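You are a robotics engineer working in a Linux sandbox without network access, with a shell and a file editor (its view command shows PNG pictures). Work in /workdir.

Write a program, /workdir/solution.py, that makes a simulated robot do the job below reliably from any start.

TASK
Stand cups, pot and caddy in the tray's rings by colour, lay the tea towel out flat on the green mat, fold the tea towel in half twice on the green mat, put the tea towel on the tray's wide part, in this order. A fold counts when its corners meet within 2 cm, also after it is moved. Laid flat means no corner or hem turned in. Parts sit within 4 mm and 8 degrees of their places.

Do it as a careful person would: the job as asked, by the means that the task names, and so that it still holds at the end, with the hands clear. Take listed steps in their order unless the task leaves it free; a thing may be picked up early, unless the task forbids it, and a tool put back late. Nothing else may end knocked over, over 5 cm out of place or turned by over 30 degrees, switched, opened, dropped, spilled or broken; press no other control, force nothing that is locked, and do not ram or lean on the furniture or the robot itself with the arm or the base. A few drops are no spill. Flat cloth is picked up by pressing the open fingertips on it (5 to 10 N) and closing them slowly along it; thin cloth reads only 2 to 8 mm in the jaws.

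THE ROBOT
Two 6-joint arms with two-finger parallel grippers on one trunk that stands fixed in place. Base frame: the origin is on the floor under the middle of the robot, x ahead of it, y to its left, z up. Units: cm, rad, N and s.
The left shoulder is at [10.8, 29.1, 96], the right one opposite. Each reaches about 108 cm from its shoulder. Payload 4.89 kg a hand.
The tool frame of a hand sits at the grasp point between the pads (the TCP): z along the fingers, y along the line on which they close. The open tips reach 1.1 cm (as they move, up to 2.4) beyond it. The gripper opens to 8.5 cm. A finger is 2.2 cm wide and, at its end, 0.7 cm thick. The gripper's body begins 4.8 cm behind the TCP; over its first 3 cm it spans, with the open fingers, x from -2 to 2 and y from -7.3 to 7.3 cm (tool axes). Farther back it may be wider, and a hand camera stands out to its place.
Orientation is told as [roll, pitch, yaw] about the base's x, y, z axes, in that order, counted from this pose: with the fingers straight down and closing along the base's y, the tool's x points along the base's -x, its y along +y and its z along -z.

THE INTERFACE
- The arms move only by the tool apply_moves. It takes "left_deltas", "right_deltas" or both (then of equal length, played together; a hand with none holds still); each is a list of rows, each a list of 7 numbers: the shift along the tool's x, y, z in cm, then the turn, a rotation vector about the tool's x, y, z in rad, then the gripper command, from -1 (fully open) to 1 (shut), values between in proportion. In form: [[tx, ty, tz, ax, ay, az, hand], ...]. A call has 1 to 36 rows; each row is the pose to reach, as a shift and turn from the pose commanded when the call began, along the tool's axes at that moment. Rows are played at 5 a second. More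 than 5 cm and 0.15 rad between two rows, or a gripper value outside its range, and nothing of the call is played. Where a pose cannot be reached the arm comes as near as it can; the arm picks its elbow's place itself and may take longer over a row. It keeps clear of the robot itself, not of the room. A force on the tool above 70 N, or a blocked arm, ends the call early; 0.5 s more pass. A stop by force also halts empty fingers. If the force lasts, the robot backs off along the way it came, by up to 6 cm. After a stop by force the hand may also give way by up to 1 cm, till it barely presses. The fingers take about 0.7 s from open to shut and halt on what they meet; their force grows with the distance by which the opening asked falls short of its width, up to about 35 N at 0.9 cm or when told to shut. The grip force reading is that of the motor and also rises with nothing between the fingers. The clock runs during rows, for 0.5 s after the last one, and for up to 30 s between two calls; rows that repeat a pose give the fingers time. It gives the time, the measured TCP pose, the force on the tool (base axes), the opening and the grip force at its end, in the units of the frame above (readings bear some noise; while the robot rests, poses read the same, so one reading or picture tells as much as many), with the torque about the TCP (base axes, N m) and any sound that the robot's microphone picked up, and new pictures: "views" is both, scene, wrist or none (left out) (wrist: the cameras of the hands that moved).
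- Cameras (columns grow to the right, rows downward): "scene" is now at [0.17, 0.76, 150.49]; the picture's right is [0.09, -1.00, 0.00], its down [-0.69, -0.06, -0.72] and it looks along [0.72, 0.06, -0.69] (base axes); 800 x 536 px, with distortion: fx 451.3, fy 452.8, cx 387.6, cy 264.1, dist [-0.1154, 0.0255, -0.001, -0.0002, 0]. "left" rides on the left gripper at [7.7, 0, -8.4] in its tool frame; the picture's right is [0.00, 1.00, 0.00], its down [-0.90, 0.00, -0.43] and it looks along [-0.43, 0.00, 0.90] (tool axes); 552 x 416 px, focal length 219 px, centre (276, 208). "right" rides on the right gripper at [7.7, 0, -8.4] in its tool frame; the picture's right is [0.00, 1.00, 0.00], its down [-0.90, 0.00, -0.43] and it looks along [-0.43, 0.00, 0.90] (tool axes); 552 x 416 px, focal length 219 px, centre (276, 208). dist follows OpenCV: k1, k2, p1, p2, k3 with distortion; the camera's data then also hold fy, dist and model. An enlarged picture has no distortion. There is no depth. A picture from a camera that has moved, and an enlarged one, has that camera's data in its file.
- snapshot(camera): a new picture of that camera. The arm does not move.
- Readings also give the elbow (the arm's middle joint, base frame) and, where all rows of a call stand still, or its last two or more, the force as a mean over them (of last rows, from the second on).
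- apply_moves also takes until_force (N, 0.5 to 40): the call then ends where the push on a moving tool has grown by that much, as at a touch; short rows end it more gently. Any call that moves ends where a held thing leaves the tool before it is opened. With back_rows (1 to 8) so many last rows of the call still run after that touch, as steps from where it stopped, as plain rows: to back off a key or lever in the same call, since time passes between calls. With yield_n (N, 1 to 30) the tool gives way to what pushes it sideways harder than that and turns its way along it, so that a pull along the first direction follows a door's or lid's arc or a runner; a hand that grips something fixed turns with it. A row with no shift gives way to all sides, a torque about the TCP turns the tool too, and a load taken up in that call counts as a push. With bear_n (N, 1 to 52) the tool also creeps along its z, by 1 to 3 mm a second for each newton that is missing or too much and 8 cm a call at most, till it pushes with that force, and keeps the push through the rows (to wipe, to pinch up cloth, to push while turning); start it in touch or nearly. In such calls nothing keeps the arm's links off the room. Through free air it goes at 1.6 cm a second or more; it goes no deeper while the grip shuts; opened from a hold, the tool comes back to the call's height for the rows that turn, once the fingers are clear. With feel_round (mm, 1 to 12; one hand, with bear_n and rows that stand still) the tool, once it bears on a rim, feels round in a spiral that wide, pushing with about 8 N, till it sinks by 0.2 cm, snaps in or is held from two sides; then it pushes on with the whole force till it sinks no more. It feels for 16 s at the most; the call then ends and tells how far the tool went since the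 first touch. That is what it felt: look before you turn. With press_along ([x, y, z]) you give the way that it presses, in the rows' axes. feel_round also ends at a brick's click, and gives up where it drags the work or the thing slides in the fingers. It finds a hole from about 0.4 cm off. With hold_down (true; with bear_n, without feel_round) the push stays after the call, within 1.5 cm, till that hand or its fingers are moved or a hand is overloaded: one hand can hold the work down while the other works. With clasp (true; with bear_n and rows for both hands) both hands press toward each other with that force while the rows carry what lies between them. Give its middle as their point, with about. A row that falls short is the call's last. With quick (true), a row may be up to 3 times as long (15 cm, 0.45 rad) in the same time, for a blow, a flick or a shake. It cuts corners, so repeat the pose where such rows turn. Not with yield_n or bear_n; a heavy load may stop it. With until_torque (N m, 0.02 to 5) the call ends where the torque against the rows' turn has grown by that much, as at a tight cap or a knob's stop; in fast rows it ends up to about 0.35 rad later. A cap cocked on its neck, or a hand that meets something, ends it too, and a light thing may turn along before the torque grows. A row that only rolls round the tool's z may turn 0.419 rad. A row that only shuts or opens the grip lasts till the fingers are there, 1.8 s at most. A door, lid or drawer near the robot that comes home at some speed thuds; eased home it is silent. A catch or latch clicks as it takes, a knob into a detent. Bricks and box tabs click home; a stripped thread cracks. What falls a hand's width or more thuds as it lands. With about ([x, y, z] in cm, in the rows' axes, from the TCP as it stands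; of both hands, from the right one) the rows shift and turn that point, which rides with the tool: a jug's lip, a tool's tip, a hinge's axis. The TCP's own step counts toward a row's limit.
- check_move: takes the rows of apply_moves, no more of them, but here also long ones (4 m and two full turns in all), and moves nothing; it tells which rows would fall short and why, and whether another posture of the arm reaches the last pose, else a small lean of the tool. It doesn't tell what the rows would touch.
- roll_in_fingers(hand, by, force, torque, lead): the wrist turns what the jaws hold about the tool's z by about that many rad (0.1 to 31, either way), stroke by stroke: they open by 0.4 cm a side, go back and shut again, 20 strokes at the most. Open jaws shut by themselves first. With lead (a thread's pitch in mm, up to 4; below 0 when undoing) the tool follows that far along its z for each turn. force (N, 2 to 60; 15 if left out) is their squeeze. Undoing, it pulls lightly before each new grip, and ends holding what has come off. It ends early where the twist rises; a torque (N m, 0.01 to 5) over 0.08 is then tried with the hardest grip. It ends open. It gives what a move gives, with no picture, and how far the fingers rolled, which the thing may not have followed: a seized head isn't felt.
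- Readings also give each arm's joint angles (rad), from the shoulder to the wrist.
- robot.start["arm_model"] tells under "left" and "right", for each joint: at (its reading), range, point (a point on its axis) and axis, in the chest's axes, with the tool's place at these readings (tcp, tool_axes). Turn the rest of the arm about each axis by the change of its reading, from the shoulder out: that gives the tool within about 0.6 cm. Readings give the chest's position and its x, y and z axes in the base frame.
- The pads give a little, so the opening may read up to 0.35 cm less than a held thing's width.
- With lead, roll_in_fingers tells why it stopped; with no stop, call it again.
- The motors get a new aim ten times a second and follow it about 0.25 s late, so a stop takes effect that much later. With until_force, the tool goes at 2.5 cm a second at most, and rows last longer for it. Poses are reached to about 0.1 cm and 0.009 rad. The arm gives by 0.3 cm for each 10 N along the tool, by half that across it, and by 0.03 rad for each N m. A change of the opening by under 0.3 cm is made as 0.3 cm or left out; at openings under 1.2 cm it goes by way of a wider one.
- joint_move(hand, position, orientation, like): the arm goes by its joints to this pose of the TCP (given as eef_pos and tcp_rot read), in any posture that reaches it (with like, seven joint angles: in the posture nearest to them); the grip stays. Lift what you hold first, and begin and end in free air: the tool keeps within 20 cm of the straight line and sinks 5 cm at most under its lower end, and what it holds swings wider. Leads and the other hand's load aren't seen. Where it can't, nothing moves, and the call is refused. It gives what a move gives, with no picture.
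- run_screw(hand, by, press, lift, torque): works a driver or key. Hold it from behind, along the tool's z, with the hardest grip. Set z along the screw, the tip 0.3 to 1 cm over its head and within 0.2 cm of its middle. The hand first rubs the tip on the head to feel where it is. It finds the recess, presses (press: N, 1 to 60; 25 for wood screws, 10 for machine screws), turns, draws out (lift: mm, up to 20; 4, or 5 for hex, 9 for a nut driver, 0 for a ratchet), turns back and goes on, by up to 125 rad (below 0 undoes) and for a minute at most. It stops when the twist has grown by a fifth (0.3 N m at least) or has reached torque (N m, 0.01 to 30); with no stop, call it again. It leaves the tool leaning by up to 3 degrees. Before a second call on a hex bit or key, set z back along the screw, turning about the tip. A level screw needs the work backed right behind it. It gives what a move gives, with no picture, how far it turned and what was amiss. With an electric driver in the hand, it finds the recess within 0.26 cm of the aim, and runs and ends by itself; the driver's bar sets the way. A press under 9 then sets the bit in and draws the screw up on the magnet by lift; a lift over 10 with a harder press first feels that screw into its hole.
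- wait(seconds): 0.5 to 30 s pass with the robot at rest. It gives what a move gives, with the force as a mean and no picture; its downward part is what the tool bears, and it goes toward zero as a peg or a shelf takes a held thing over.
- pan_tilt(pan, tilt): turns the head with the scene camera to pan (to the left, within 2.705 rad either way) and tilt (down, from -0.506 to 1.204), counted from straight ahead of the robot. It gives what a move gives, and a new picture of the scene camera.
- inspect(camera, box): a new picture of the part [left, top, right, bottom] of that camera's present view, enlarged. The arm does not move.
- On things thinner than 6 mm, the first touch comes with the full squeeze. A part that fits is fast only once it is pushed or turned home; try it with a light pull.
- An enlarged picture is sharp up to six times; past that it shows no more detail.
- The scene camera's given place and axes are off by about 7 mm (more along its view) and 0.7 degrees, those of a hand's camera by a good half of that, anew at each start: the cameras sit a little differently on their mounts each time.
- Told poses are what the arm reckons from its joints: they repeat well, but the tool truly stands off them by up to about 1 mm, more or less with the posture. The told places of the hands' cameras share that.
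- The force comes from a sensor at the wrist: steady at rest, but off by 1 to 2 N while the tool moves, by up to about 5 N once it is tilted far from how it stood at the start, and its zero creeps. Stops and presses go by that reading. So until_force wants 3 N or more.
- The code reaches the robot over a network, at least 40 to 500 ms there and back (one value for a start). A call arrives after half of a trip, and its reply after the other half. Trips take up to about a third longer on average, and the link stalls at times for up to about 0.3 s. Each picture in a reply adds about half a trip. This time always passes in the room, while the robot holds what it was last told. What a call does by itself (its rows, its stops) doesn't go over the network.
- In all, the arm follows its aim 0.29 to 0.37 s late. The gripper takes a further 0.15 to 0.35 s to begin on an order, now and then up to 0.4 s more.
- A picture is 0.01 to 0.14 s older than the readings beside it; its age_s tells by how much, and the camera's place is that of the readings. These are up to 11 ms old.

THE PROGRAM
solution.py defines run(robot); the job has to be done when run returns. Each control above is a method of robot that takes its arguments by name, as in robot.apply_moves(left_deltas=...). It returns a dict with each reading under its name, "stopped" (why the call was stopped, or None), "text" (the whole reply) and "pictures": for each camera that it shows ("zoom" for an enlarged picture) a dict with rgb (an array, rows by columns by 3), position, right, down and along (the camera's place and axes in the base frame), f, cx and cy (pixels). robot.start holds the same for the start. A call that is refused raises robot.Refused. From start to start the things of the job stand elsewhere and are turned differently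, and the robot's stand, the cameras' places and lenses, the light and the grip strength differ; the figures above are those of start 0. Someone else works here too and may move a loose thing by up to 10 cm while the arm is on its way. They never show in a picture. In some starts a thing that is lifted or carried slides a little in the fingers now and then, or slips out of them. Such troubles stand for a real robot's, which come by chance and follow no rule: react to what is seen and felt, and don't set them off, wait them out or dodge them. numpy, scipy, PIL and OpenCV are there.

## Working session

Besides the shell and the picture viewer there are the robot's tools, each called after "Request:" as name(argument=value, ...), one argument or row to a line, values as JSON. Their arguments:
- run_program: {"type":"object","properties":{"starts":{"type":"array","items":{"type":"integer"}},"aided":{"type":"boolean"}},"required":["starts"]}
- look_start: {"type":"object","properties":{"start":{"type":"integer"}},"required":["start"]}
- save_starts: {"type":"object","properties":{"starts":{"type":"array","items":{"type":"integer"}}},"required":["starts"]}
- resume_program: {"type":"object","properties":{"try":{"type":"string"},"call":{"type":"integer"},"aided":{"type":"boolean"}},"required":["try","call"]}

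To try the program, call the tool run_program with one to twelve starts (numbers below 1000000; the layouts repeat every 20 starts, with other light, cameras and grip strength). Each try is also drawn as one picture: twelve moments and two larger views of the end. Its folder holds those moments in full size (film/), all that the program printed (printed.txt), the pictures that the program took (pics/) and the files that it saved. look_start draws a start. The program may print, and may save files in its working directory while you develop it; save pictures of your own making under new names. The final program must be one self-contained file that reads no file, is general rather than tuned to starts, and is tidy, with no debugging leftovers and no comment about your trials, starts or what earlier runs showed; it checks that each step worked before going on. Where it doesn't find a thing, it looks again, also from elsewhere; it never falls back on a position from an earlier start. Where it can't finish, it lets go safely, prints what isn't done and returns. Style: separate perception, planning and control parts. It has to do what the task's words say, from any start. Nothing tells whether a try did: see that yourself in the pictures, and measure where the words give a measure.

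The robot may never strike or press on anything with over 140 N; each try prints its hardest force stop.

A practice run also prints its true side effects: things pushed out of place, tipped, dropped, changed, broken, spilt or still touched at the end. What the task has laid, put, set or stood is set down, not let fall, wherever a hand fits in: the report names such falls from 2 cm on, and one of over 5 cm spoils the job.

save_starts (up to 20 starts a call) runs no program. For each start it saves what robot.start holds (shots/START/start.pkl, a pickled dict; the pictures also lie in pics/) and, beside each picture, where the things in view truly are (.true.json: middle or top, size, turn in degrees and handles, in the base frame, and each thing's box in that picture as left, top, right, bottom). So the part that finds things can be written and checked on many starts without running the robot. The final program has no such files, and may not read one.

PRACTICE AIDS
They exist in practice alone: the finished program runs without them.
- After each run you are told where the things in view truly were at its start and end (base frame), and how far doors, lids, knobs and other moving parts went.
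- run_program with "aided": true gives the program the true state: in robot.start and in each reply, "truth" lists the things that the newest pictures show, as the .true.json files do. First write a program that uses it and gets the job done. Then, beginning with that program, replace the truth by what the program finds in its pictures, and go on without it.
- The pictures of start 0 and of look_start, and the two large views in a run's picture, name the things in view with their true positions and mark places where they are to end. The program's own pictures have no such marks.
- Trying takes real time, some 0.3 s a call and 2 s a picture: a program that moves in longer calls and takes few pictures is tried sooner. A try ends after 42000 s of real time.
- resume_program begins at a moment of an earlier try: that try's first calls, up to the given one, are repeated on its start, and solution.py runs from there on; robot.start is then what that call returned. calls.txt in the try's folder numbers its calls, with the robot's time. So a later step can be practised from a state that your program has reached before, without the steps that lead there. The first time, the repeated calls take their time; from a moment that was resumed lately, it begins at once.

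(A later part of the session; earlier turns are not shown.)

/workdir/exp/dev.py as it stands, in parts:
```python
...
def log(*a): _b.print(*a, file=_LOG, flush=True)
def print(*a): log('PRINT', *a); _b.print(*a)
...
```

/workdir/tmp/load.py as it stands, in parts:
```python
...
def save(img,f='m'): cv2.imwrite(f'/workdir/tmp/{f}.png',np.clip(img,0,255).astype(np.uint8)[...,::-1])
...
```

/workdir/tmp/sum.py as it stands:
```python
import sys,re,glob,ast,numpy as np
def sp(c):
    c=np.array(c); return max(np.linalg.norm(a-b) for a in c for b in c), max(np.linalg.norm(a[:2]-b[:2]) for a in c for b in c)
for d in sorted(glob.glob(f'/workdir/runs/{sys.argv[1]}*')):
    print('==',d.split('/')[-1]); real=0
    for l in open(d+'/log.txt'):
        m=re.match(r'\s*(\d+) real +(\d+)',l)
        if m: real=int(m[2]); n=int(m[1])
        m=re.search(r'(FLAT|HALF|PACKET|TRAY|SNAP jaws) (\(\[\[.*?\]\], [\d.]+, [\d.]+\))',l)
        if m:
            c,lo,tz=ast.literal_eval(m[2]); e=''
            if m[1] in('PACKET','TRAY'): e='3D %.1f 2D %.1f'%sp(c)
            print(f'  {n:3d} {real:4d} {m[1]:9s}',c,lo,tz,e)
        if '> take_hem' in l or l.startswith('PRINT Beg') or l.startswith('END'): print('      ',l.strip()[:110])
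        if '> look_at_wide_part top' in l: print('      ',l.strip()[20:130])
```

```bash
cd /workdir; python3 tmp/sum.py 041 | cut -c1-175 | grep -v take_hem
```

```text
== 041_start72
  217 1575 FLAT      [[92.0, 6.6, 72.1], [63.1, 6.5, 72.1], [63.0, -36.6, 72.1], [92.4, -36.7, 72.3]] 1.0 73.0 
  237 1754 HALF      [[90.2, -30.2, 72.1], [61.1, -30.5, 72.4], [61.0, -30.8, 72.6], [90.5, -30.4, 72.4]] 0.51 73.1 
  257 2038 PACKET    [[74.0, -11.3, 72.1], [73.4, -11.1, 72.7], [74.2, -11.3, 72.6], [73.9, -11.8, 72.4]] 0.25 73.4 3D 0.9 2D 0.9
  285 2516 TRAY      [[95.6, 24.4, 72.7], [94.9, 24.5, 73.3], [95.9, 24.6, 73.1], [95.7, 24.3, 73.0]] 0.26 74.0 3D 1.0 2D 1.0
       top23 area 318 [87.77 34.43] d[14.83 13.81] b[21.68 21.93] skew 0.0 dir 95 mf 0.1 lack [0.1 0.4 0.1 0.2] SPREA
       END real 2537
== 041_start73
  145  841 FLAT      [[63.7, -35.4, 72.1], [92.5, -35.0, 72.1], [92.3, 8.5, 72.1], [62.8, 7.5, 72.2]] 0.99 73.2 
  165 1043 HALF      [[60.9, -30.9, 72.2], [89.6, -31.0, 72.2], [90.4, -30.9, 72.2], [60.7, -30.7, 72.1]] 0.5 73.4 
  185 1346 PACKET    [[74.4, -12.1, 72.6], [73.5, -12.1, 72.3], [74.3, -11.9, 72.3], [73.7, -12.0, 72.7]] 0.26 73.7 3D 0.9 2D 0.9
  215 1862 TRAY      [[102.7, 23.9, 73.2], [102.0, 23.8, 72.9], [102.6, 23.7, 72.7], [102.0, 24.0, 73.3]] 0.26 74.1 3D 0.9 2D 0.7
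       top13 area 335 [96.28 34.98] d[15.21 14.85] b[21.7  22.21] skew 0.1 dir 85 mf 0.1 lack [0.5 0.2 0.1 0.3] SPREA
       END real 1883
== 041_start74
  242 1658 FLAT      [[91.0, 1.3, 72.1], [61.6, 1.5, 72.1], [61.7, -41.9, 72.1], [91.1, -41.2, 72.1]] 1.0 72.6 
  262 1798 HALF      [[90.2, -29.5, 72.1], [60.7, -29.9, 72.4], [60.5, -30.0, 72.6], [89.9, -29.7, 72.2]] 0.51 72.9 
  282 2054 PACKET    [[74.2, -16.6, 72.1], [74.0, -16.6, 72.6], [74.4, -16.4, 72.6], [74.0, -16.8, 72.2]] 0.26 73.5 3D 0.7 2D 0.6
  311 2510 TRAY      [[101.0, 23.1, 72.7], [100.5, 23.2, 73.2], [101.2, 23.4, 73.2], [100.8, 23.3, 72.9]] 0.26 74.0 3D 0.7 2D 0.7
       top23 area 321 [92.95 33.31] d[14.49 14.39] b[21.86 22.02] skew 0.2 dir 96 mf 0.5 lack [0.1 0.3 0.2 0.2] SPREA
       END real 2530
== 041_start75
       END real 322
== 041_start76
  193 1350 FLAT      [[85.3, -36.8, 72.1], [56.8, -36.0, 73.5], [56.4, 7.1, 72.4], [86.0, 6.4, 72.1]] 1.0 73.5 
  213 1520 HALF      [[85.1, -19.1, 72.5], [56.4, -19.1, 73.7], [55.1, -18.3, 72.1], [84.8, -18.7, 72.3]] 0.51 73.7 
  233 1775 PACKET    [[70.9, -11.9, 72.2], [70.0, -10.8, 72.4], [71.2, -11.2, 73.8], [70.6, -11.6, 72.1]] 0.26 74.1 3D 1.9 2D 1.4
  266 2335 TRAY      [[81.2, 36.1, 73.1], [82.7, 37.0, 73.0], [81.3, 36.5, 74.5], [81.1, 36.4, 72.9]] 0.26 74.5 3D 2.1 2D 1.7
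       top16 area 315 [93.14 40.57] d[21.72 22.08] b[13.85 14.47] skew 0.7 dir 76 mf 0.3 lack [ 0.2  0.2 -0.   0.3] S
       END real 2355
== 041_start77
  134  834 FLAT      [[62.4, -47.6, 72.1], [91.7, -46.8, 72.1], [91.4, -3.3, 72.1], [62.0, -4.2, 72.2]] 1.0 72.6 
  154 1036 HALF      [[60.4, -31.0, 72.1], [89.8, -30.7, 72.3], [90.7, -30.6, 72.4], [61.0, -30.5, 72.1]] 0.51 72.7 
  174 1329 PACKET    [[74.2, -22.1, 72.7], [72.9, -22.0, 72.3], [73.8, -21.9, 72.3], [72.8, -21.7, 72.7]] 0.26 74.1 3D 1.5 2D 1.5
  205 1919 TRAY      [[84.9, 13.4, 73.4], [85.1, 14.6, 72.9], [84.9, 13.7, 72.8], [85.1, 15.0, 73.4]] 0.26 74.8 3D 1.6 2D 1.6
       top11 area 332 [96.41 20.53] d[21.84 21.68] b[14.55 15.48] skew 0.9 dir 86 mf 0.2 lack [0.4 0.1 0.3 0.2] SPREA
       END real 1940
== 041_start78
  139  793 FLAT      [[61.7, -41.1, 72.6], [90.9, -41.1, 72.1], [91.0, 2.4, 72.1], [61.6, 2.2, 72.2]] 0.99 72.8 
  159  999 HALF      [[60.5, -30.4, 72.6], [89.8, -30.2, 72.2], [90.2, -30.0, 72.1], [60.6, -30.1, 72.1]] 0.5 73.0 
  180 1302 PACKET    [[74.4, -16.8, 72.3], [74.0, -16.7, 72.2], [74.3, -16.5, 72.1], [73.5, -16.8, 72.8]] 0.26 73.6 3D 1.1 2D 0.9
       PRINT Beginning anew with the towel: the tray's wide part is out of reach.
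  258 2050 FLAT      [[61.5, 2.5, 72.1], [90.4, 1.6, 72.6], [90.3, -41.5, 72.7], [61.1, -41.2, 72.7]] 0.99 72.8 
  278 2212 HALF      [[60.5, -29.5, 72.6], [89.8, -28.6, 72.1], [90.1, -30.1, 72.8], [60.7, -30.2, 72.8]] 0.51 73.7 
  298 2450 PACKET    [[73.3, -16.4, 72.6], [73.4, -16.1, 72.1], [73.4, -17.1, 72.2], [73.9, -16.7, 72.4]] 0.26 73.6 3D 1.0 2D 1.0
       PRINT Beginning anew with the towel: the tray's wide part is out of reach.
  482 4483 FLAT      [[61.9, 1.5, 72.5], [90.8, 1.0, 72.7], [91.3, -41.8, 72.1], [62.3, -41.8, 72.7]] 0.99 73.0 
  502 4656 HALF      [[60.0, -31.1, 72.1], [89.3, -29.8, 72.1], [87.8, -33.1, 72.1], [59.4, -32.0, 73.3]] 0.52 73.6 
       PRINT Beginning anew with the towel: the half-folded towel's hems could not be gripped.
  669 6279 FLAT      [[89.9, 3.3, 72.1], [61.1, 2.9, 72.1], [61.0, -40.3, 72.4], [90.4, -39.6, 73.4]] 0.99 73.4 
  689 6428 HALF      [[90.2, -29.6, 72.4], [61.1, -29.9, 72.1], [60.6, -30.2, 72.3], [90.0, -29.4, 73.9]] 0.51 73.9 
  710 6666 PACKET    [[79.5, -16.2, 72.4], [79.2, -15.8, 73.4], [80.4, -15.4, 73.0], [79.8, -16.1, 73.2]] 0.26 74.5 3D 1.3 2D 1.3
       PRINT Beginning anew with the towel: the tray's wide part is out of reach.
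== 041_start79
       END real 428
== 041_start80
  145  945 FLAT      [[67.1, -37.1, 72.1], [96.3, -36.7, 72.1], [96.0, 6.7, 72.1], [66.5, 6.0, 72.1]] 1.0 72.9 
  165 1160 HALF      [[66.1, -35.3, 72.1], [95.3, -35.0, 72.3], [95.4, -35.2, 72.1], [67.1, -33.7, 72.7]] 0.5 73.2 
  186 1481 PACKET    [[78.8, -11.1, 73.3], [78.7, -11.6, 72.3], [78.8, -11.8, 72.1], [77.5, -9.9, 72.6]] 0.25 74.2 3D 2.4 2D 2.3
  216 2085 TRAY      [[84.7, 26.7, 73.7], [84.4, 26.9, 72.9], [84.2, 26.8, 72.7], [85.8, 28.1, 73.2]] 0.26 74.3 3D 2.1 2D 2.1
       top13 area 325 [95.65 33.6 ] d[21.62 21.79] b[14.43 15.03] skew 0.2 dir 87 mf 0.2 lack [0.4 0.2 0.3 0.1] SPREA
       END real 2108
== 041_start81
  163 1092 FLAT      [[57.1, -37.1, 72.1], [86.4, -36.6, 72.1], [85.8, 6.7, 72.1], [56.6, 6.3, 72.1]] 0.99 72.7 
  183 1290 HALF      [[55.6, -19.5, 72.2], [85.0, -19.4, 72.1], [85.6, -18.9, 72.1], [56.0, -19.1, 72.1]] 0.51 73.5 
  203 1533 PACKET    [[71.1, -11.8, 72.7], [70.8, -11.7, 72.1], [71.4, -11.2, 72.1], [69.9, -11.8, 72.8]] 0.26 74.1 3D 1.8 2D 1.6
  232 2035 TRAY      [[99.7, 24.7, 73.3], [99.4, 24.8, 72.8], [99.9, 24.9, 72.7], [98.3, 24.5, 73.6]] 0.26 74.5 3D 1.9 2D 1.6
       top13 area 333 [92.91 35.94] d[15.04 14.79] b[21.96 21.94] skew 0.4 dir 88 mf 0.1 lack [0.3 0.4 0.1 0.3] SPREA
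       END real 2053
== 041_start82
  151 1031 FLAT      [[61.9, -38.3, 72.1], [91.4, -37.7, 72.1], [90.5, 5.5, 72.1], [61.2, 4.9, 72.1]] 0.99 72.9 
  171 1256 HALF      [[60.3, -30.0, 72.2], [89.8, -30.2, 72.2], [90.3, -29.7, 72.1], [60.7, -30.2, 72.1]] 0.5 73.1 
  191 1547 PACKET    [[74.8, -11.7, 73.0], [74.1, -11.7, 72.1], [74.3, -11.2, 72.1], [73.9, -11.9, 73.0]] 0.26 74.2 3D 1.2 2D 0.9
  220 2080 TRAY      [[105.7, 25.6, 73.5], [105.1, 25.6, 72.9], [105.1, 25.7, 72.7], [104.8, 25.5, 73.6]] 0.27 74.4 3D 1.0 2D 0.9
       top13 area 336 [98.69 36.41] d[15.29 14.83] b[21.76 22.2 ] skew 0.0 dir 87 mf 0.2 lack [0.4 0.  0.  0.4] SPREA
       END real 2102
== 041_start83
  133  799 FLAT      [[58.1, -35.8, 72.1], [87.3, -35.1, 72.1], [87.1, 8.4, 72.6], [57.4, 7.9, 72.1]] 1.0 72.7 
  153 1018 HALF      [[55.6, -19.9, 72.2], [84.8, -19.4, 72.2], [85.4, -19.2, 72.1], [55.7, -19.4, 72.1]] 0.52 73.0 
  173 1299 PACKET    [[71.5, -12.1, 72.9], [71.2, -11.9, 72.2], [71.6, -11.8, 72.1], [70.9, -11.9, 72.9]] 0.27 74.2 3D 1.1 2D 0.7
  204 1873 TRAY      [[79.3, 34.4, 73.5], [79.4, 34.8, 72.9], [79.3, 34.5, 72.7], [79.3, 35.3, 73.5]] 0.26 74.5 3D 1.1 2D 0.9
       top11 area 326 [90.35 41.55] d[21.74 21.81] b[14.41 15.16] skew 0.4 dir 88 mf 0.1 lack [0.4 0.  0.3 0.2] SPREA
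       END real 1891
```

```bash
cd /workdir; cat src/44_pinches.py src/45_strokes.py src/46_tracks.py
```

```text
# ======================================================================================
# Planning: where to pinch the towel
# ======================================================================================

SIDE = {"left": 1, "right": -1}
TRAIL = {hand: unit([0.35, side]) for hand, side in SIDE.items()}  # from a hand to the tail it lays
PARTED, PINCH_OPENING, WIDE_OPENING = 2.8, 3.5, 8.0  # to let cloth go, pinch it and slide it
LEANS = sorted(np.arange(-0.7, 0.71, 0.05), key=abs)


@dataclass
class Pinch:
    """Open fingertips set down at a spot; the ridge that they raise has the hand's yaw."""
    arm: Arm
    spot: np.ndarray
    ridge: np.ndarray
    opening: float
    pose: Pose

    def at(self, xy, z, turned=0.0, lean=(0.0, 0.0)):
        """The pose that has the shut fingertips at another place."""
        return self.arm.placing(SHUT_TIP, at_height(xy, z), self.pose.yaw + turned, np.array(lean))


def fingertips_on(spot, z, yaw, lean, opening):
    """The pose with both open fingertips at height z. For that it leans about its closing line."""
    tips = at_height(spot, z + FINGER_HALF_WIDTH * abs(math.sin(lean)))
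    return Pose.placing(tip_reach(opening) * UP, tips, yaw, lean * heading(yaw))


def can_set_down(arm, pose):
    return arm.reaches(pose) and arm.reaches(pose.shifted(4.0 * UP))


def plan_pinch(arm, spot, ridge, z, opening, later_ridge=None):
    """The handiest way to set both fingertips down astride a ridge, or None; and its cost.

    With a later ridge, the hand may face either way, and has room to be turned to that.
    """
    half_turns = (0,) if later_ridge is None else (0, -1, 1, -2, 2)
    turned = 0.0 if later_ridge is None else turn_between(ridge, later_ridge)
    best = (None, math.inf)
    for half_turn, lean in itertools.product(half_turns, LEANS):
        yaw = angle_of(ridge) + half_turn * math.pi
        cost = 2 * lean ** 2 + 0.3 * (half_turn % 2) + 0.03 * abs(yaw)
        if cost < best[1] and abs(yaw + turned) < arm.roll_limit - 0.7:
            pose = fingertips_on(spot, z, yaw, lean, opening)
            if can_set_down(arm, pose):
                best = (Pinch(arm, spot, ridge, opening, pose), cost)
    return best


def spot_near(towel, tip, ridge, opening, spare):
    """The place next to a tip at which both fingertips come down well within the cloth."""
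    spots = tip.place + square_of_shifts(7.0, 0.2)[:, :2]
    spots = np.vstack([spots[towel.top.lookup(towel.depth, spots) > 0], tip.place])
    pads = np.array([a * FINGER_HALF_WIDTH * ridge + b * opening / 2 * left_of(ridge)
                     for a in (-1, 1) for b in (-1, 1)])
    depths = towel.top.lookup(towel.depth, spots[:, None] + pads).min(axis=1)
    return spots[np.argmin(np.linalg.norm(spots - tip.place, axis=1)
                           + 4.0 * spare * np.maximum(spare - depths, 0))]


class Misses:
    """Where the towel was tried in vain; there the next pinch goes further in, and wider."""

    def __init__(self):
        self.places = []

    def count(self, place):
        return sum(distance(place, other) < 6.0 for other in self.places)


def plan_tip_pinch(arm, towel, tip, ridge, z, misses, later_ridge):
    """A pinch at a tip, and its cost. If the arm can't reach it otherwise, it is set askew."""
    count = min(misses.count(tip.place), 3)
    opening = PINCH_OPENING + 0.7 * count
    for skew in (0.0, 0.3, -0.3, 0.6, -0.6):
        skewed = heading(angle_of(ridge) + skew)
        spot = spot_near(towel, tip, skewed, opening, 0.75 + 0.4 * count)
        pinch, cost = plan_pinch(arm, spot, skewed, z, opening, later_ridge)
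        if pinch:
            return pinch, cost + abs(skew)
    return None, math.inf


def plan_spread(arms, towel, z, misses, shunned_way):
    """Pinches at the two tips that are likeliest to be the ends of a long hem, or None; and the
    way in which to lay the towel out, which is such that the hem leads and doesn't fold back."""
    best = (0.0, None, None)
    for pair in itertools.permutations(towel.tips(), 2):
        span, line = distance(pair[0].place, pair[1].place), unit(pair[0].place - pair[1].place)
        may_be_hem = span < TOWEL_LENGTH + 2
        if span < TOWEL_WIDTH + 1 or line[1] < 0.3 or (towel.is_open and not may_be_hem):
            continue
        corners = [tip for hand, tip in zip(HANDS, pair) if -SIDE[hand] * tip.along @ line > 0.92]
        as_hem = (may_be_hem * (1 + 2 * sum(tip.likeness for tip in corners))
                  * towel.striped_share(pair[0].place, pair[1].place) ** 2)
        merit = (math.prod((0.4 + tip.likeness) * 0.6 ** misses.count(tip.place) for tip in pair)
                 * (0.5 + as_hem) * min(span / TOWEL_LENGTH, 1.05) ** 4)
        pinches = {}
        for hand, tip in zip(HANDS, pair):
            pinches[hand], cost = plan_tip_pinch(arms[hand], towel, tip, -SIDE[hand] * line, z,
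                                                 misses, -SIDE[hand] * LEFTWARD)
            merit *= math.exp(-0.5 * cost)
        body_is_near = sum(tip.likeness * tip.across @ left_of(line) for tip in corners) > 0.5
        way = AHEAD if body_is_near else -AHEAD
        merit *= 0.3 if way @ shunned_way > 0.5 else 1.0
        if merit > best[0]:
            best = (merit, pinches, way)
    return best[1:]


def plan_lift(arms, towel, z, misses):
    """A hand and its pinch at the tip that is likeliest to be a corner, or None."""
    best = (0.0, None)
    for tip, hand in itertools.product(towel.tips(), HANDS):
        pinch, cost = plan_tip_pinch(arms[hand], towel, tip, unit(tip.along + tip.across), z,
                                     misses, TRAIL[hand])
        merit = ((0.3 + tip.likeness) * distance(tip.place, towel.outline.mean(axis=0))
                 * 0.5 ** misses.count(tip.place) * math.exp(-cost))
        if merit > best[0]:
            best = (merit, (hand, pinch))
    return best[1]


def plan_fetch(arms, hand, spots, obstacles, misses):
    """A pinch on a heap that is known by its stripes: at its outer end, else where there is room."""
    heap = Rectangle.around(spots)
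    end, outward = stripes_end(spots, SIDE[hand] * np.sign(heap.along[1]) * heap.along)
    places = [end - inset * outward for inset in (2.6, 4.0)]
    places += sorted(spots[::max(len(spots) // 40, 1)], key=lambda spot: distance(spot, end))
    for spot in places[min(misses.count(end), 1):]:
        opening = PINCH_OPENING + 1.2 * min(misses.count(spot), 3)
        z = obstacles.tray.ground_at(spot)
        pinch, _ = plan_pinch(arms[hand], spot, -outward, z, opening, TRAIL[hand])
        if pinch and misses.count(spot) < 4 and obstacles.leave_room_for(pinch):
            return pinch
    return None


def plan_crease(arms, outline, z):
    """Pinches near both ends of the line that halves the towel's length; the left hand is nearer."""
    way = unit(outline.point(1, 0) - outline.point(-1, 0))
    pinches = {hand: plan_pinch(arms[hand], outline.point(-side, 0) + 1.8 * side * way, way, z,
                                PINCH_OPENING)[0] for hand, side in SIDE.items()}
    if not all(pinches.values()):
        raise Trouble("the towel's middle line is out of reach")
    return pinches


# ======================================================================================
# Planning: strokes of open fingertips that slide and smooth the towel
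# ======================================================================================

OVERHANG, PACKET_OVERHANG = 4.9, 5.1


def plan_stroke(arm, stations, offset, yaw, z, opening):
    """Poses of a hand that rides on cloth, at an offset and a yaw in the cloth's own axes.

    Stations tell where these axes are to be in turn: as x, y and angle.
    """
    for lean in LEANS:
        poses = [fingertips_on(station[:2] + rotated(offset, station[2]), z, yaw + station[2], lean,
                               opening) for station in np.array(stations)]
        if all(can_set_down(arm, pose) for pose in poses):
            return poses
    raise Trouble("a place on the towel is out of reach")


def plan_shift(arm, spot, shift, z):
    return plan_stroke(arm, [(0.0, 0.0, 0.0), (*shift, 0.0)], spot, 0.0, z, PINCH_OPENING)


def plan_slide(arms, towel, way, goal_x, z):
    """Strokes that slide the towel by its leading corners: to goal_x, but at least so far that
    a trailing hem that is turned under rolls out."""
    inside = towel.top.grid[towel.depth > 2.7]
    spots = {hand: inside[np.argmax(inside @ (way + SIDE[hand] * LEFTWARD))] for hand in HANDS}
    if spots["left"][1] - spots["right"][1] < 20:
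        raise Trouble("the towel offers no two corners to slide it by")
    wanted = np.array([(goal_x - spot[0]) * way[0] - 2.7 for spot in spots.values()])
    shifts = np.clip(wanted.mean(), 6.5, 13.0) + np.clip(wanted - wanted.mean(), -2.0, 2.0)
    return {hand: plan_shift(arms[hand], spots[hand], shift * way, z)
            for hand, shift in zip(HANDS, shifts)}


def plan_squaring(arms, outline, z):
    """Strokes that draw the ends of a skewed towel's shorter diagonal apart."""
    ends = outline.diagonals[0]
    way = unit(ends[0] - ends[1])
    return {hand: plan_shift(arms[hand], end - SIDE[hand] * 5.0 * way,
                             SIDE[hand] * (outline.skew / 4 + 0.3) * way, z)
            for hand, end in zip(HANDS, ends)}


def plan_quarter_turn(arms, outline, goal, z):
    """Strokes that turn the spread towel counterclockwise and bring its middle to a goal."""
    stations = np.linspace((*outline.point(0, 0), outline.bearing), (*goal, math.pi), 9)
    return {hand: plan_stroke(arms[hand], stations, 12.0 * side * AHEAD, -math.pi, z, PINCH_OPENING)
            for hand, side in SIDE.items()}


def plan_overhang(arms, outline, edge_x, middle_y, z):
    """Strokes that square the towel to the table's edge and slide its near hem straight over it.

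    They go by the far hem, since the near one may be out of sight.
    """
    start = np.array([*outline.point(1, 0), outline.heading])
    end = np.array([edge_x - OVERHANG + TOWEL_WIDTH, middle_y, 0.0])
    run_in = np.clip(start[0] - end[0], 0.0, OVERHANG + 0.3)
    stations = [*np.linspace(start, end + (run_in, 0.0, 0.0), 3), end]
    back, aside = TOWEL_WIDTH - OVERHANG - 0.8 - WIDE_OPENING / 2, outline.breadths[0] / 2 - 1.8
    return {hand: plan_stroke(arms[hand], stations, (-back, side * aside), -side * math.pi / 2, z,
                              WIDE_OPENING) for hand, side in SIDE.items()}


def plan_packet_overhang(arm, middle, angle, edge_x, z):
    """A stroke that turns the packet's open end ahead and slides its closed end over the edge."""
    turned = (middle[0] + abs(angle), middle[1], 0.0)
    end = (edge_x - PACKET_OVERHANG + TOWEL_LENGTH / 4 - 0.2 * abs(angle), middle[1], 0.0)
    stations = [*np.linspace((*middle, angle), turned, 7), end]
    return plan_stroke(arm, stations, (0.0, 0.0), math.pi / 2, z, WIDE_OPENING)


def plan_scoop(arm, corner, z):
    """Poses that take a fingertip out over a corner and down on it. A flap that stands up there
    or lies on top is lifted over its fold and laid down."""
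    flap = max(corner.lack, 1.2)
    insets, heights = np.array([(2 * flap + 0.6, 0.0), (2 * flap - 0.4, 0.2),
                                (flap - 0.3, 0.7 * flap), (0.0, 0.5 * flap), (0.0, -0.1)]).T
    stations = at_height(corner.place + (insets[:, None] - PINCH_OPENING / 2) * corner.inward, 0.0)
    yaw = wrap(2 * angle_of(left_of(corner.inward))) / 2
    poses = plan_stroke(arm, stations, (0.0, 0.0), yaw, z, PINCH_OPENING)
    return [pose.shifted(height * UP) for pose, height in zip(poses, heights)]


# ======================================================================================
# Planning: the paths that lay, fold and drag the towel
# ======================================================================================

@dataclass
class Hold:
    """Two pinches that are carried as one. A bearing is that from the right one to the left."""
    pinches: dict

    def __post_init__(self):
        left, right = (self.pinches[hand].spot for hand in HANDS)
        self.middle, self.bearing = (left + right) / 2, angle_of(left - right)
        self.span = distance(left, right)

    def paths(self, stations):
        """Each hand's poses at stations of middle, z, bearing and, if given, lean."""
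        return {hand: [pinch.at(middle + SIDE[hand] * self.span / 2 * heading(bearing), z,
                                wrap(bearing - self.bearing), *lean)
                       for middle, z, bearing, *lean in stations]
                for hand, pinch in self.pinches.items()}

    def lifting(self, middle, bearing, table_z, height):
        """Stations that lift the cloth clear and then bring it over another place."""
        return [(self.middle + gone * (middle - self.middle), table_z + risen * height,
                 self.bearing + gone * wrap(bearing - self.bearing))
                for gone, risen in ((0.0, 0.3), (0.1, 0.8), (0.5, 1.0), (1.0, 1.0))]


def laying_track(hang, travel, last_height, glide=9.0):
    """(Distance gone, height) of a hand that lays hanging cloth out behind itself.

    The tail starts well clear and glides onto the table at a shallow angle, so that it isn't
    turned under. At the end the cloth is dragged a little, which smooths it.
    """
    return [(0.0, hang + 2.8), (glide, hang - 0.3 * glide + 1.1),
            (min(0.85 * hang + 0.67 * glide, travel - 4.0), 0.2 * hang + 1.0),
            (travel - 2.0, last_height + 1.0), (travel, last_height)]


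@dataclass
class FaceGrip:
    """A hand with its pads along a hem, beyond which the cloth lies ahead in a frame (x, y, angle).

    It keeps to a lane of that y, points by `swing` to the left and has its camera on one `side`.
    A station is the x and the height over the table of the lower fingertip, the fingers' pitch
    down from level, and the opening.
    """
    table_z: float
    lane: float
    swing: float
    side: int
    frame: np.ndarray = (0.0, 0.0, 0.0)

    def pose(self, x, height, pitch, opening):
        level = Pose(np.zeros(3), self.swing - self.side * math.pi / 2,
                     math.pi / 2 * heading(self.swing))
        axes = turn((0.0, pitch, 0.0)) @ level.axes
        tip = (x, self.lane, self.table_z + height)
        return Pose.from_axes(tip - axes @ (0.0, -self.side * opening / 2, tip_reach(opening)),
                              axes, level.yaw).taken_along(self.frame)


def grip_paths(grips, stations):
    """Each hand's poses at stations, whose x may be one for each hand."""
    return {hand: [grip.pose(np.broadcast_to(x, len(grips))[index], *rest)
                   for x, *rest in stations] for index, (hand, grip) in enumerate(grips.items())}


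def plan_hem_grips(middle_y, span, table_z):
    """Grips of both hands on a near hem. The hands point a little toward each other, which keeps
    the elbows apart, and to the side on which the hem lies, which spares the wrists."""
    return {hand: FaceGrip(table_z, middle_y + side * span / 2,
                           np.clip(middle_y / 42 - 0.22 * side, -0.22, 0.22), side)
            for hand, side in SIDE.items()}


def steepest_pitch(arms, grips, x, height, most):
    """How far, up to most, the hands can be pitched with their shut fingertips at a place."""
    for pitch in np.arange(most, math.pi / 2, -0.03):
        paths = grip_paths(grips, [(x, height, pitch, 0.0)])
        if all(arms[hand].reaches(paths[hand][0], 0.8) for hand in grips):
            return pitch
    return math.pi / 2


def hem_approach(edge_x, overhang, under, pitch):
    """Stations that bring the open jaws round the table's edge, the lower fingers passing beneath
    a hem that hangs there and that far under the table; that then lift the hem on those fingers;
    and that shut on it. Any slack left in it would be pinched into a pleat."""
    low = -overhang - 0.55 - (under + 0.3) * math.tan(pitch)
    around = [(-8.0, 13.0, 1.3), (-8.0, 5.0, 1.3), (-6.5, -2.0, 1.0), (-1.5, low + 0.4, pitch + 0.04)]
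    lifting = [(under, low, pitch), (under, low + 1.0, pitch), (-0.2, -3.5, pitch + 0.02),
               (-1.8, -1.5, pitch + 0.06)]
    around, lifting = ([(edge_x + x, *rest, FULLY_OPEN) for x, *rest in part]
                       for part in (around, lifting))
    shut = (edge_x - 1.4, 1.0, 0.65, 0.0)
    return around, lifting, [*np.linspace(lifting[-1], shut, 11)[1:], shut, shut, shut]


def hem_release(x, pitch, far_x):
    """Stations that open the jaws while the hands come upright; and that then wipe the held flap
    down with the near fingers, up to far_x."""
    shares_and_openings = [(0.0, 1.3)] * 3 + [(0.1, 1.8), (0.25, 2.4), (0.45, 3.0), (0.65, 3.6),
                                              (0.85, 4.2), (1.0, 4.5), (1.0, 4.5)]
    opening = [(x, 2.0, pitch + share * (math.pi / 2 - pitch), width)
               for share, width in shares_and_openings]
    return opening, [(far_x - back, height, math.pi / 2, 4.5)
                     for back, height in ((1.8, 1.5), (0.5, 1.0), (0.5, 0.4))]
```

```bash
cd /workdir; for s in 76 80 81 77; do echo == $s; grep -n "look_at_mat\|STAGE\|FLAT\|HALF\|PACKET" runs/041_start$s/log.txt | tail -22 | cut -c1-200; done; ls runs/041_start80/pics | tail -30 | tr '\n' ' '
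```

```text
== 76
242:STAGE open_further after call 166
244:STAGE spread_out after call 166
258:   > look_at_mat top9 area 1179 [ 75.73 -14.95] d[26.37 26.81] b[43.98 43.68] skew 0.1 dir 90 mf 0.2 lack [ 1.1 -0.7 -0.8  0. ] SPREAD [26.8 25.7 42.2 43.  51.1 48.9]
259:STAGE slide_into_place after call 178
267:   > look_at_mat top10 area 1298 [ 70.93 -15.  ] d[29.53 29.5 ] b[43.77 43.55] skew 0.3 dir 90 mf 0.2 lack [0.8 0.4 0.4 0. ] SPREAD [28.3 29.6 43.2 43.  52.6 51.3]
268:STAGE make_neat after call 184
269:STAGE smooth_corners after call 184
280:   > look_at_mat top11 area 1298 [ 70.94 -15.  ] d[29.51 29.5 ] b[43.79 43.56] skew 0.4 dir 90 mf 0.2 lack [0.6 0.5 0.3 0. ] SPREAD [28.5 29.6 43.2 43.1 52.6 51.5]
281:   > lay_flat FLAT ([[85.3, -36.8, 72.1], [56.8, -36.0, 73.5], [56.4, 7.1, 72.4], [86.0, 6.4, 72.1]], 1.0, 73.5)
282:STAGE fold_first after call 194
294:   > look_at_mat top12 area 670 [70.13 -8.53] d[29.95 30.05] b[22.11 22.09] skew 0.6 dir 90 mf 0.2 lack [ 1.1  0.2 -0.   0.1] SPREAD [28.6 29.7  0.4  1.7 29.9 28.4]
304:   > fold_first HALF ([[85.1, -19.1, 72.5], [56.4, -19.1, 73.7], [55.1, -18.3, 72.1], [84.8, -18.7, 72.3]], 0.51, 73.7)
305:STAGE fold_second after call 213
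306:STAGE hang_over_edge after call 213
313:   > look_at_mat top13 area 469 [64.01 -0.99] d[20.71 21.22] b[22.03 22.12] skew 0.1 dir 90 mf 0.1 lack [-0.   0.3  0.2  0.2] SPREAD [27.6 24.8  0.4  2.7 25.  27.4]
333:   > look_at_mat top14 area 331 [63.67 -1.09] d[14.78 14.97] b[21.82 21.92] skew 0.4 dir 90 mf 0.5 lack [ 0.5  0.7 -0.   0.3] SPREAD [1.4 0.7 0.4 1.3 0.8 1. ]
334:   > fold_second PACKET ([[70.9, -11.9, 72.2], [70.0, -10.8, 72.4], [71.2, -11.2, 73.8], [70.6, -11.6, 72.1]], 0.26, 74.1)
335:STAGE put_on_tray after call 234
339:STAGE grip_closed_end after call 236
346:   > look_at_mat top15 area 197 SPREAD [1.4 0.7 0.4 0.9 0.8 1. ]
375:STAGE seat_tea_set after call 267
385:STAGE withdraw after call 273
== 80
170:STAGE make_neat after call 118
171:STAGE hang_over_edge after call 118
178:   > look_at_mat top5 area 919 [ 74.26 -15.21] d[20.09 21.81] b[43.55 43.19] skew 0.2 dir 89 mf 0.5 lack [-0.1  0.4  0.4  0. ] SPREAD [24.2 24.5 41.1 43.2 49.8 47.5]
179:STAGE slide_into_place after call 124
187:   > look_at_mat top6 area 1298 [ 81.47 -15.52] d[29.7  29.45] b[43.32 43.73] skew 1.0 dir 90 mf 0.2 lack [0.6 0.3 0.2 0.3] SPREAD [29.2 29.6 43.  43.1 52.6 51.6]
195:   > look_at_mat top7 area 1309 [ 81.5  -15.45] d[29.75 29.58] b[43.61 43.82] skew 0.3 dir 91 mf 0.1 lack [0.6 0.3 0.2 0.4] SPREAD [29.2 29.4 43.  43.4 52.5 51.9]
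196:STAGE smooth_corners after call 136
207:   > look_at_mat top8 area 1308 [ 81.49 -15.42] d[29.74 29.61] b[43.6  43.79] skew 0.3 dir 91 mf 0.2 lack [0.5 0.3 0.2 0.4] SPREAD [29.2 29.5 43.1 43.4 52.5 52.1]
208:   > lay_flat FLAT ([[67.1, -37.1, 72.1], [96.3, -36.7, 72.1], [96.0, 6.7, 72.1], [66.5, 6.0, 72.1]], 1.0, 72.9)
209:STAGE fold_first after call 146
221:   > look_at_mat top9 area 664 [ 80.59 -24.71] d[29.85 29.91] b[21.93 22.01] skew 0.2 dir 91 mf 0.2 lack [0.8 0.3 0.2 0.3] SPREAD [29.1 28.4  1.9  0.2 29.2 28.3]
231:   > fold_first HALF ([[66.1, -35.3, 72.1], [95.3, -35.0, 72.3], [95.4, -35.2, 72.1], [67.1, -33.7, 72.7]], 0.5, 73.2)
232:STAGE fold_second after call 165
233:STAGE hang_over_edge after call 165
241:   > look_at_mat top10 area 461 [74.07 -0.98] d[20.7  21.15] b[21.76 21.69] skew 0.3 dir 90 mf 0.3 lack [0.1 0.2 0.2 0.1] SPREAD [25.2 26.1  1.6  0.4 25.5 25.8]
261:   > look_at_mat top11 area 328 [71.54 -0.72] d[14.78 15.01] b[21.68 21.71] skew 0.5 dir 90 mf 0.4 lack [0.3 0.1 0.1 0.3] SPREAD [0.5 2.3 1.8 0.2 0.7 2.1]
262:   > fold_second PACKET ([[78.8, -11.1, 73.3], [78.7, -11.6, 72.3], [78.8, -11.8, 72.1], [77.5, -9.9, 72.6]], 0.25, 74.2)
263:STAGE put_on_tray after call 187
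267:STAGE grip_closed_end after call 189
274:   > look_at_mat top12 area 198 SPREAD [0.5 2.2 1.8 0.2 0.7 2. ]
300:STAGE seat_tea_set after call 217
310:STAGE withdraw after call 223
== 81
194:STAGE spread_out after call 130
208:   > look_at_mat top5 area 1187 [ 76.36 -14.94] d[27.01 27.56] b[43.61 42.86] skew 2.0 dir 89 mf 0.7 lack [ 0.6 -0.4  0.7  0.4] SPREAD [25.  25.8 42.9 42.9 50.7 49. ]
209:STAGE slide_into_place after call 142
217:   > look_at_mat top6 area 1273 [ 71.23 -15.  ] d[29.4  29.13] b[43.47 42.89] skew 1.3 dir 90 mf 0.2 lack [ 0.4 -0.   0.3  0.3] SPREAD [29.3 29.2 42.8 43.1 52.5 51.4]
218:STAGE make_neat after call 148
226:   > look_at_mat top7 area 1293 [ 71.23 -15.04] d[29.49 29.31] b[43.64 43.54] skew 0.2 dir 91 mf 0.2 lack [0.4 0.1 0.2 0.4] SPREAD [29.3 29.2 43.4 43.3 52.4 52.2]
227:STAGE smooth_corners after call 154
238:   > look_at_mat top8 area 1293 [ 71.28 -15.04] d[29.49 29.31] b[43.66 43.5 ] skew 0.1 dir 91 mf 0.2 lack [0.4 0.1 0.2 0.4] SPREAD [29.3 29.2 43.4 43.3 52.4 52.2]
239:   > lay_flat FLAT ([[57.1, -37.1, 72.1], [86.4, -36.6, 72.1], [85.8, 6.7, 72.1], [56.6, 6.3, 72.1]], 0.99, 72.7)
240:STAGE fold_first after call 164
252:   > look_at_mat top9 area 669 [70.41 -8.53] d[30.19 29.81] b[22.11 21.96] skew 0.4 dir 91 mf 0.1 lack [ 0.2  0.6 -0.   0.1] SPREAD [29.4 29.6  0.6  0.8 30.  29. ]
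262:   > fold_first HALF ([[55.6, -19.5, 72.2], [85.0, -19.4, 72.1], [85.6, -18.9, 72.1], [56.0, -19.1, 72.1]], 0.51, 73.5)
263:STAGE fold_second after call 183
264:STAGE hang_over_edge after call 183
271:   > look_at_mat top10 area 475 [64.12 -0.78] d[21.39 21.09] b[22.34 21.82] skew 0.1 dir 90 mf 0.3 lack [0.1 0.7 0.  0.1] SPREAD [26.1 26.2  0.7  0.9 26.8 25.5]
291:   > look_at_mat top11 area 331 [64.22 -0.48] d[14.87 14.91] b[21.82 21.89] skew 0.8 dir 88 mf 0.1 lack [0.2 0.4 0.3 0.2] SPREAD [0.3 1.6 1.2 0.8 0.7 0.9]
292:   > fold_second PACKET ([[71.1, -11.8, 72.7], [70.8, -11.7, 72.1], [71.4, -11.2, 72.1], [69.9, -11.8, 72.8]], 0.26, 74.1)
293:STAGE put_on_tray after call 204
297:STAGE grip_closed_end after call 206
304:   > look_at_mat top12 area 199 SPREAD [0.3 1.5 1.1 0.8 0.7 0.8]
329:STAGE seat_tea_set after call 233
339:STAGE withdraw after call 239
== 77
147:STAGE spread_out after call 101
161:   > look_at_mat top3 area 1165 [ 72.21 -25.15] d[26.67 26.34] b[43.25 43.74] skew 1.9 dir 88 mf 0.6 lack [ 0.2  0.6  0.2 -0.2] SPREAD [26.  26.7 42.7 42.9 51.6 48.9]
162:STAGE slide_into_place after call 113
170:   > look_at_mat top4 area 1292 [ 76.94 -25.45] d[29.61 29.45] b[43.3 43.4] skew 1.4 dir 90 mf 0.2 lack [0.1 0.4 0.2 0.3] SPREAD [29.2 29.3 43.1 43.  53.1 51. ]
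171:STAGE make_neat after call 119
179:   > look_at_mat top5 area 1306 [ 76.97 -25.47] d[29.73 29.54] b[43.75 43.61] skew 0.4 dir 91 mf 0.2 lack [0.  0.3 0.2 0.3] SPREAD [29.3 29.4 43.5 43.5 52.9 52. ]
180:STAGE smooth_corners after call 125
191:   > look_at_mat top6 area 1309 [ 76.99 -25.48] d[29.77 29.56] b[43.76 43.64] skew 0.4 dir 91 mf 0.1 lack [0.1 0.4 0.2 0.3] SPREAD [29.3 29.4 43.4 43.5 52.9 51.9]
192:   > lay_flat FLAT ([[62.4, -47.6, 72.1], [91.7, -46.8, 72.1], [91.4, -3.3, 72.1], [62.0, -4.2, 72.2]], 1.0, 72.6)
193:STAGE fold_first after call 135
205:   > look_at_mat top7 area 669 [ 75.45 -20.09] d[30.51 29.85] b[21.92 21.86] skew 0.0 dir 91 mf 0.1 lack [0.2 0.2 0.  0.1] SPREAD [29.4 29.7  0.8  0.9 30.3 28.8]
215:   > fold_first HALF ([[60.4, -31.0, 72.1], [89.8, -30.7, 72.3], [90.7, -30.6, 72.4], [61.0, -30.5, 72.1]], 0.51, 72.7)
216:STAGE fold_second after call 154
217:STAGE hang_over_edge after call 154
224:   > look_at_mat top8 area 448 [ 69.29 -11.08] d[20.62 20.1 ] b[21.86 21.59] skew 0.1 dir 90 mf 0.1 lack [-0.1  0.3  0.1 -0.1] SPREAD [25.  25.8  0.7  0.9 25.9 24.9]
244:   > look_at_mat top9 area 334 [ 66.88 -10.8 ] d[15.25 14.96] b[21.57 21.94] skew 0.9 dir 88 mf 0.2 lack [0.3 0.1 0.1 0.2] SPREAD [1.3 1.  1.5 0.9 0.4 0.3]
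245:   > fold_second PACKET ([[74.2, -22.1, 72.7], [72.9, -22.0, 72.3], [73.8, -21.9, 72.3], [72.8, -21.7, 72.7]], 0.26, 74.1)
246:STAGE put_on_tray after call 175
250:STAGE grip_closed_end after call 177
257:   > look_at_mat top10 area 194 SPREAD [1.3 1.  1.5 0.9 0.4 0.4]
284:STAGE seat_tea_set after call 206
294:STAGE withdraw after call 212
156_zoom.json 156_zoom.png 163_zoom.json 163_zoom.png 169_zoom.json 169_zoom.png 181_zoom.json 181_zoom.png 192_zoom.json 192_zoom.png 211_zoom.json 211_zoom.png 220_zoom.json 220_zoom.png 221_zoom.json 221_zoom.png 227_zoom.json 227_zoom.png 229_zoom.json 229_zoom.png 236_zoom.json 236_zoom.png 260_zoom.json 260_zoom.png 263_zoom.json 263_zoom.png 265_left.json 265_left.png 267_left.json 267_left.png 
```

```bash
cd /workdir; python3 - <<'EOF'
from PIL import Image
fs=['runs/041_start80/pics/169_zoom.png','runs/041_start80/pics/181_zoom.png','runs/041_start80/pics/192_zoom.png','runs/041_start80/pics/229_zoom.png']
import glob
print([Image.open(f).size for f in fs])
ims=[Image.open(f).convert('RGB') for f in fs]
W,H=ims[0].size
m=Image.new('RGB',(2*W,2*H))
for i,im in enumerate(ims): m.paste(im.resize((W,H)),((i%2)*W,(i//2)*H))
m.save('tmp/m.png'); print(m.size)
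EOF
```

```text
[(552, 416), (552, 416), (552, 416), (800, 538)]
(1104, 832)
```

View /workdir/tmp/m.png

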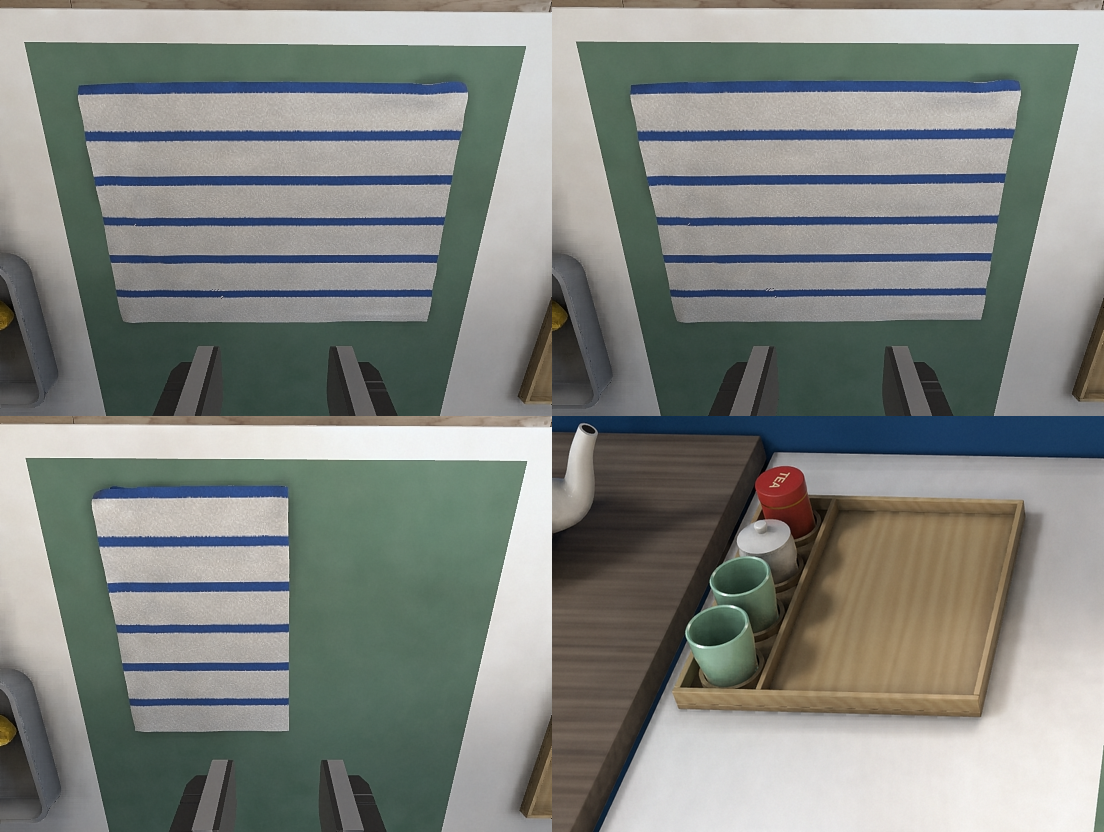

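```bash
cd /workdir; cat > tmp/t96.py <<'EOF'
import sys,re,glob,ast,numpy as np
np.set_printoptions(precision=1,suppress=True,linewidth=200)
for d in sorted(sum((glob.glob(f'/workdir/runs/{r}*') for r in sys.argv[1:]),[])):
    last=None; row=''
    try: L=open(d+'/log.txt').read().split('\n')
    except: continue
    for l in L:
        m=re.search(r'look_at_mat (top\d+) area \d+ .* d(\[.*?\]) b(\[.*?\]) skew (\S+) .*mf (\S+) lack (\[.*?\])',l)
        if m: last=m
        m=re.search(r'(FLAT|HALF|PACKET|TRAY) (\(\[\[.*?\]\], [\d.]+, [\d.]+\))',l)
        if m and last:
            c,lo,tz=ast.literal_eval(m[2]); c=np.array(c)
            lack=np.array([float(x) for x in last[6][1:-1].split()])
            if m[1]=='FLAT':
                if row: print(row)
                o=np.argsort([np.arctan2(*(p[:2]-c[:,:2].mean(0))[::-1]) for p in c])
                row=f"{d[-11:]} F z{c[o,2]-72} tz{tz-72:.1f} l{lack}"
            elif m[1]=='HALF':
                a,b=np.linalg.norm(c[0]-c[3]),np.linalg.norm(c[1]-c[2])
                if c[0,0]>c[1,0]: a,b=b,a
                row+=f" | H {a:.1f} {b:.1f} tz{tz-72:.1f} l{lack[:2]} mf{last[5]}"
            else: row+=f" | {m[1][0]} {max(np.linalg.norm(a-b) for a in c for b in c):.1f}"
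    if row: print(row)
EOF
python3 tmp/t96.py 038 041
```

```text
038_start61 F z[0.1 0.1 0.1 0.2] tz1.0 l[0.4 0.6 0.2 0.4] | H 0.4 0.9 tz1.1 l[0.2 0.3] mf0.2 | P 1.6 | T 1.5
038_start62 F z[0.1 0.1 0.1 2.2] tz2.2 l[0.1 0.6 0.4 0.5] | H 0.7 1.0 tz1.4 l[0.3 0.8] mf0.3 | P 1.8 | T 2.3
038_start63 F z[1.6 0.1 0.3 0.8] tz1.6 l[0.5 0.2 0.3 0.3] | H 1.9 0.8 tz1.9 l[0.8 0.2] mf0.1
038_start63 F z[0.1 0.2 0.4 0.1] tz0.7 l[0.2 0.2 0.2 0.5] | H 0.9 2.8 tz1.3 l[0.5 0.3] mf0.2
038_start63 F z[0.1 0.7 0.4 0.8] tz0.9 l[0.1 0.2 0.  0.6] | H 1.2 0.9 tz1.6 l[0.2 0.3] mf0.2 | P 1.7 | T 3.2
038_start64 F z[0.1 0.1 0.1 0.1] tz0.6 l[0.5 0.3 0.3 0.4] | H 0.7 0.9 tz1.1 l[0.5 0.4] mf0.2 | P 2.0 | T 2.5
038_start65 F z[0.1 0.1 0.1 0.2] tz0.8 l[0.2 0.5 0.2 0.4] | H 0.8 0.4 tz1.1 l[0.2 0.2] mf0.1 | P 1.2 | T 2.8
038_start66 F z[0.2 0.3 0.1 0.1] tz0.6 l[0.2 0.2 0.3 0.3] | H 0.4 0.4 tz0.9 l[0.2 0.2] mf0.2 | P 0.7 | T 1.8
038_start67 F z[0.7 0.1 0.1 0.1] tz0.8 l[0.4 0.2 0.4 0.4] | H 0.9 0.6 tz1.0 l[0.4 0.5] mf0.2 | P 1.2 | T 2.9
038_start68 F z[0.1 0.1 0.1 0.1] tz0.8 l[0.2 0.2 0.1 0.3] | H 0.7 0.4 tz1.0 l[0.1 0.5] mf0.1 | P 1.2 | T 2.1
038_start69 F z[0.1 0.2 0.1 1.1] tz1.3 l[0.4 0.2 0.3 0. ] | H 0.7 0.7 tz1.1 l[ 0.5 -0.1] mf0.2 | P 2.3 | T 2.2
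038_start71 F z[0.1 0.3 0.1 0.1] tz0.8 l[0.3 0.  0.2 0.4] | H 0.6 0.3 tz1.0 l[0.2 0.2] mf0.2 | P 1.4 | T 2.4
041_start72 F z[0.1 0.3 0.1 0.1] tz1.0 l[0.5 0.2 0.6 0.6] | H 0.4 0.5 tz1.1 l[0.4 0.3] mf0.1 | P 0.9 | T 1.0
041_start73 F z[0.1 0.1 0.1 0.2] tz1.2 l[0.4 0.4 0.2 0.5] | H 0.3 0.8 tz1.4 l[0.4 0.3] mf0.2 | P 0.9 | T 0.9
041_start74 F z[0.1 0.1 0.1 0.1] tz0.6 l[ 0.5  0.5 -0.1  0.5] | H 0.3 0.4 tz0.9 l[0.3 0.6] mf0.2 | P 0.7 | T 0.7
041_start76 F z[1.5 0.1 0.1 0.4] tz1.5 l[0.6 0.5 0.3 0. ] | H 2.2 0.5 tz1.7 l[1.1 0.2] mf0.2 | P 1.9 | T 2.1
041_start77 F z[0.1 0.1 0.1 0.2] tz0.6 l[0.1 0.4 0.2 0.3] | H 0.8 0.9 tz0.7 l[0.2 0.2] mf0.1 | P 1.5 | T 1.6
041_start78 F z[0.6 0.1 0.1 0.2] tz0.8 l[0.2 0.4 0.3 0.3] | H 0.6 0.5 tz1.0 l[0.3 0.4] mf0.1 | P 1.1
041_start78 F z[0.7 0.7 0.6 0.1] tz0.8 l[0.2 0.1 0.2 0.3] | H 0.8 1.7 tz1.7 l[0.5 0.2] mf0.2 | P 1.0
041_start78 F z[0.7 0.1 0.7 0.5] tz1.0 l[0.5 0.  0.2 0.2] | H 1.6 3.6 tz1.6 l[0.4 0.3] mf0.2
041_start78 F z[0.4 1.4 0.1 0.1] tz1.4 l[ 0.1 -0.1  0.3  0.4] | H 0.6 1.5 tz1.9 l[0.1 0.4] mf0.1 | P 1.3
041_start80 F z[0.1 0.1 0.1 0.1] tz0.9 l[0.5 0.3 0.2 0.4] | H 2.0 0.3 tz1.2 l[0.8 0.3] mf0.2 | P 2.4 | T 2.1
041_start81 F z[0.1 0.1 0.1 0.1] tz0.7 l[0.4 0.1 0.2 0.4] | H 0.6 0.8 tz1.5 l[0.2 0.6] mf0.1 | P 1.8 | T 1.9
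041_start82 F z[0.1 0.1 0.1 0.1] tz0.9 l[0.1 0.1 0.5 0.4] | H 0.5 0.7 tz1.1 l[0.3 0.7] mf0.3 | P 1.2 | T 1.0
041_start83 F z[0.1 0.1 0.6 0.1] tz0.7 l[0.3 0.4 0.1 0.3] | H 0.5 0.6 tz1.0 l[0.3 0.4] mf0.2 | P 1.1 | T 1.1
```

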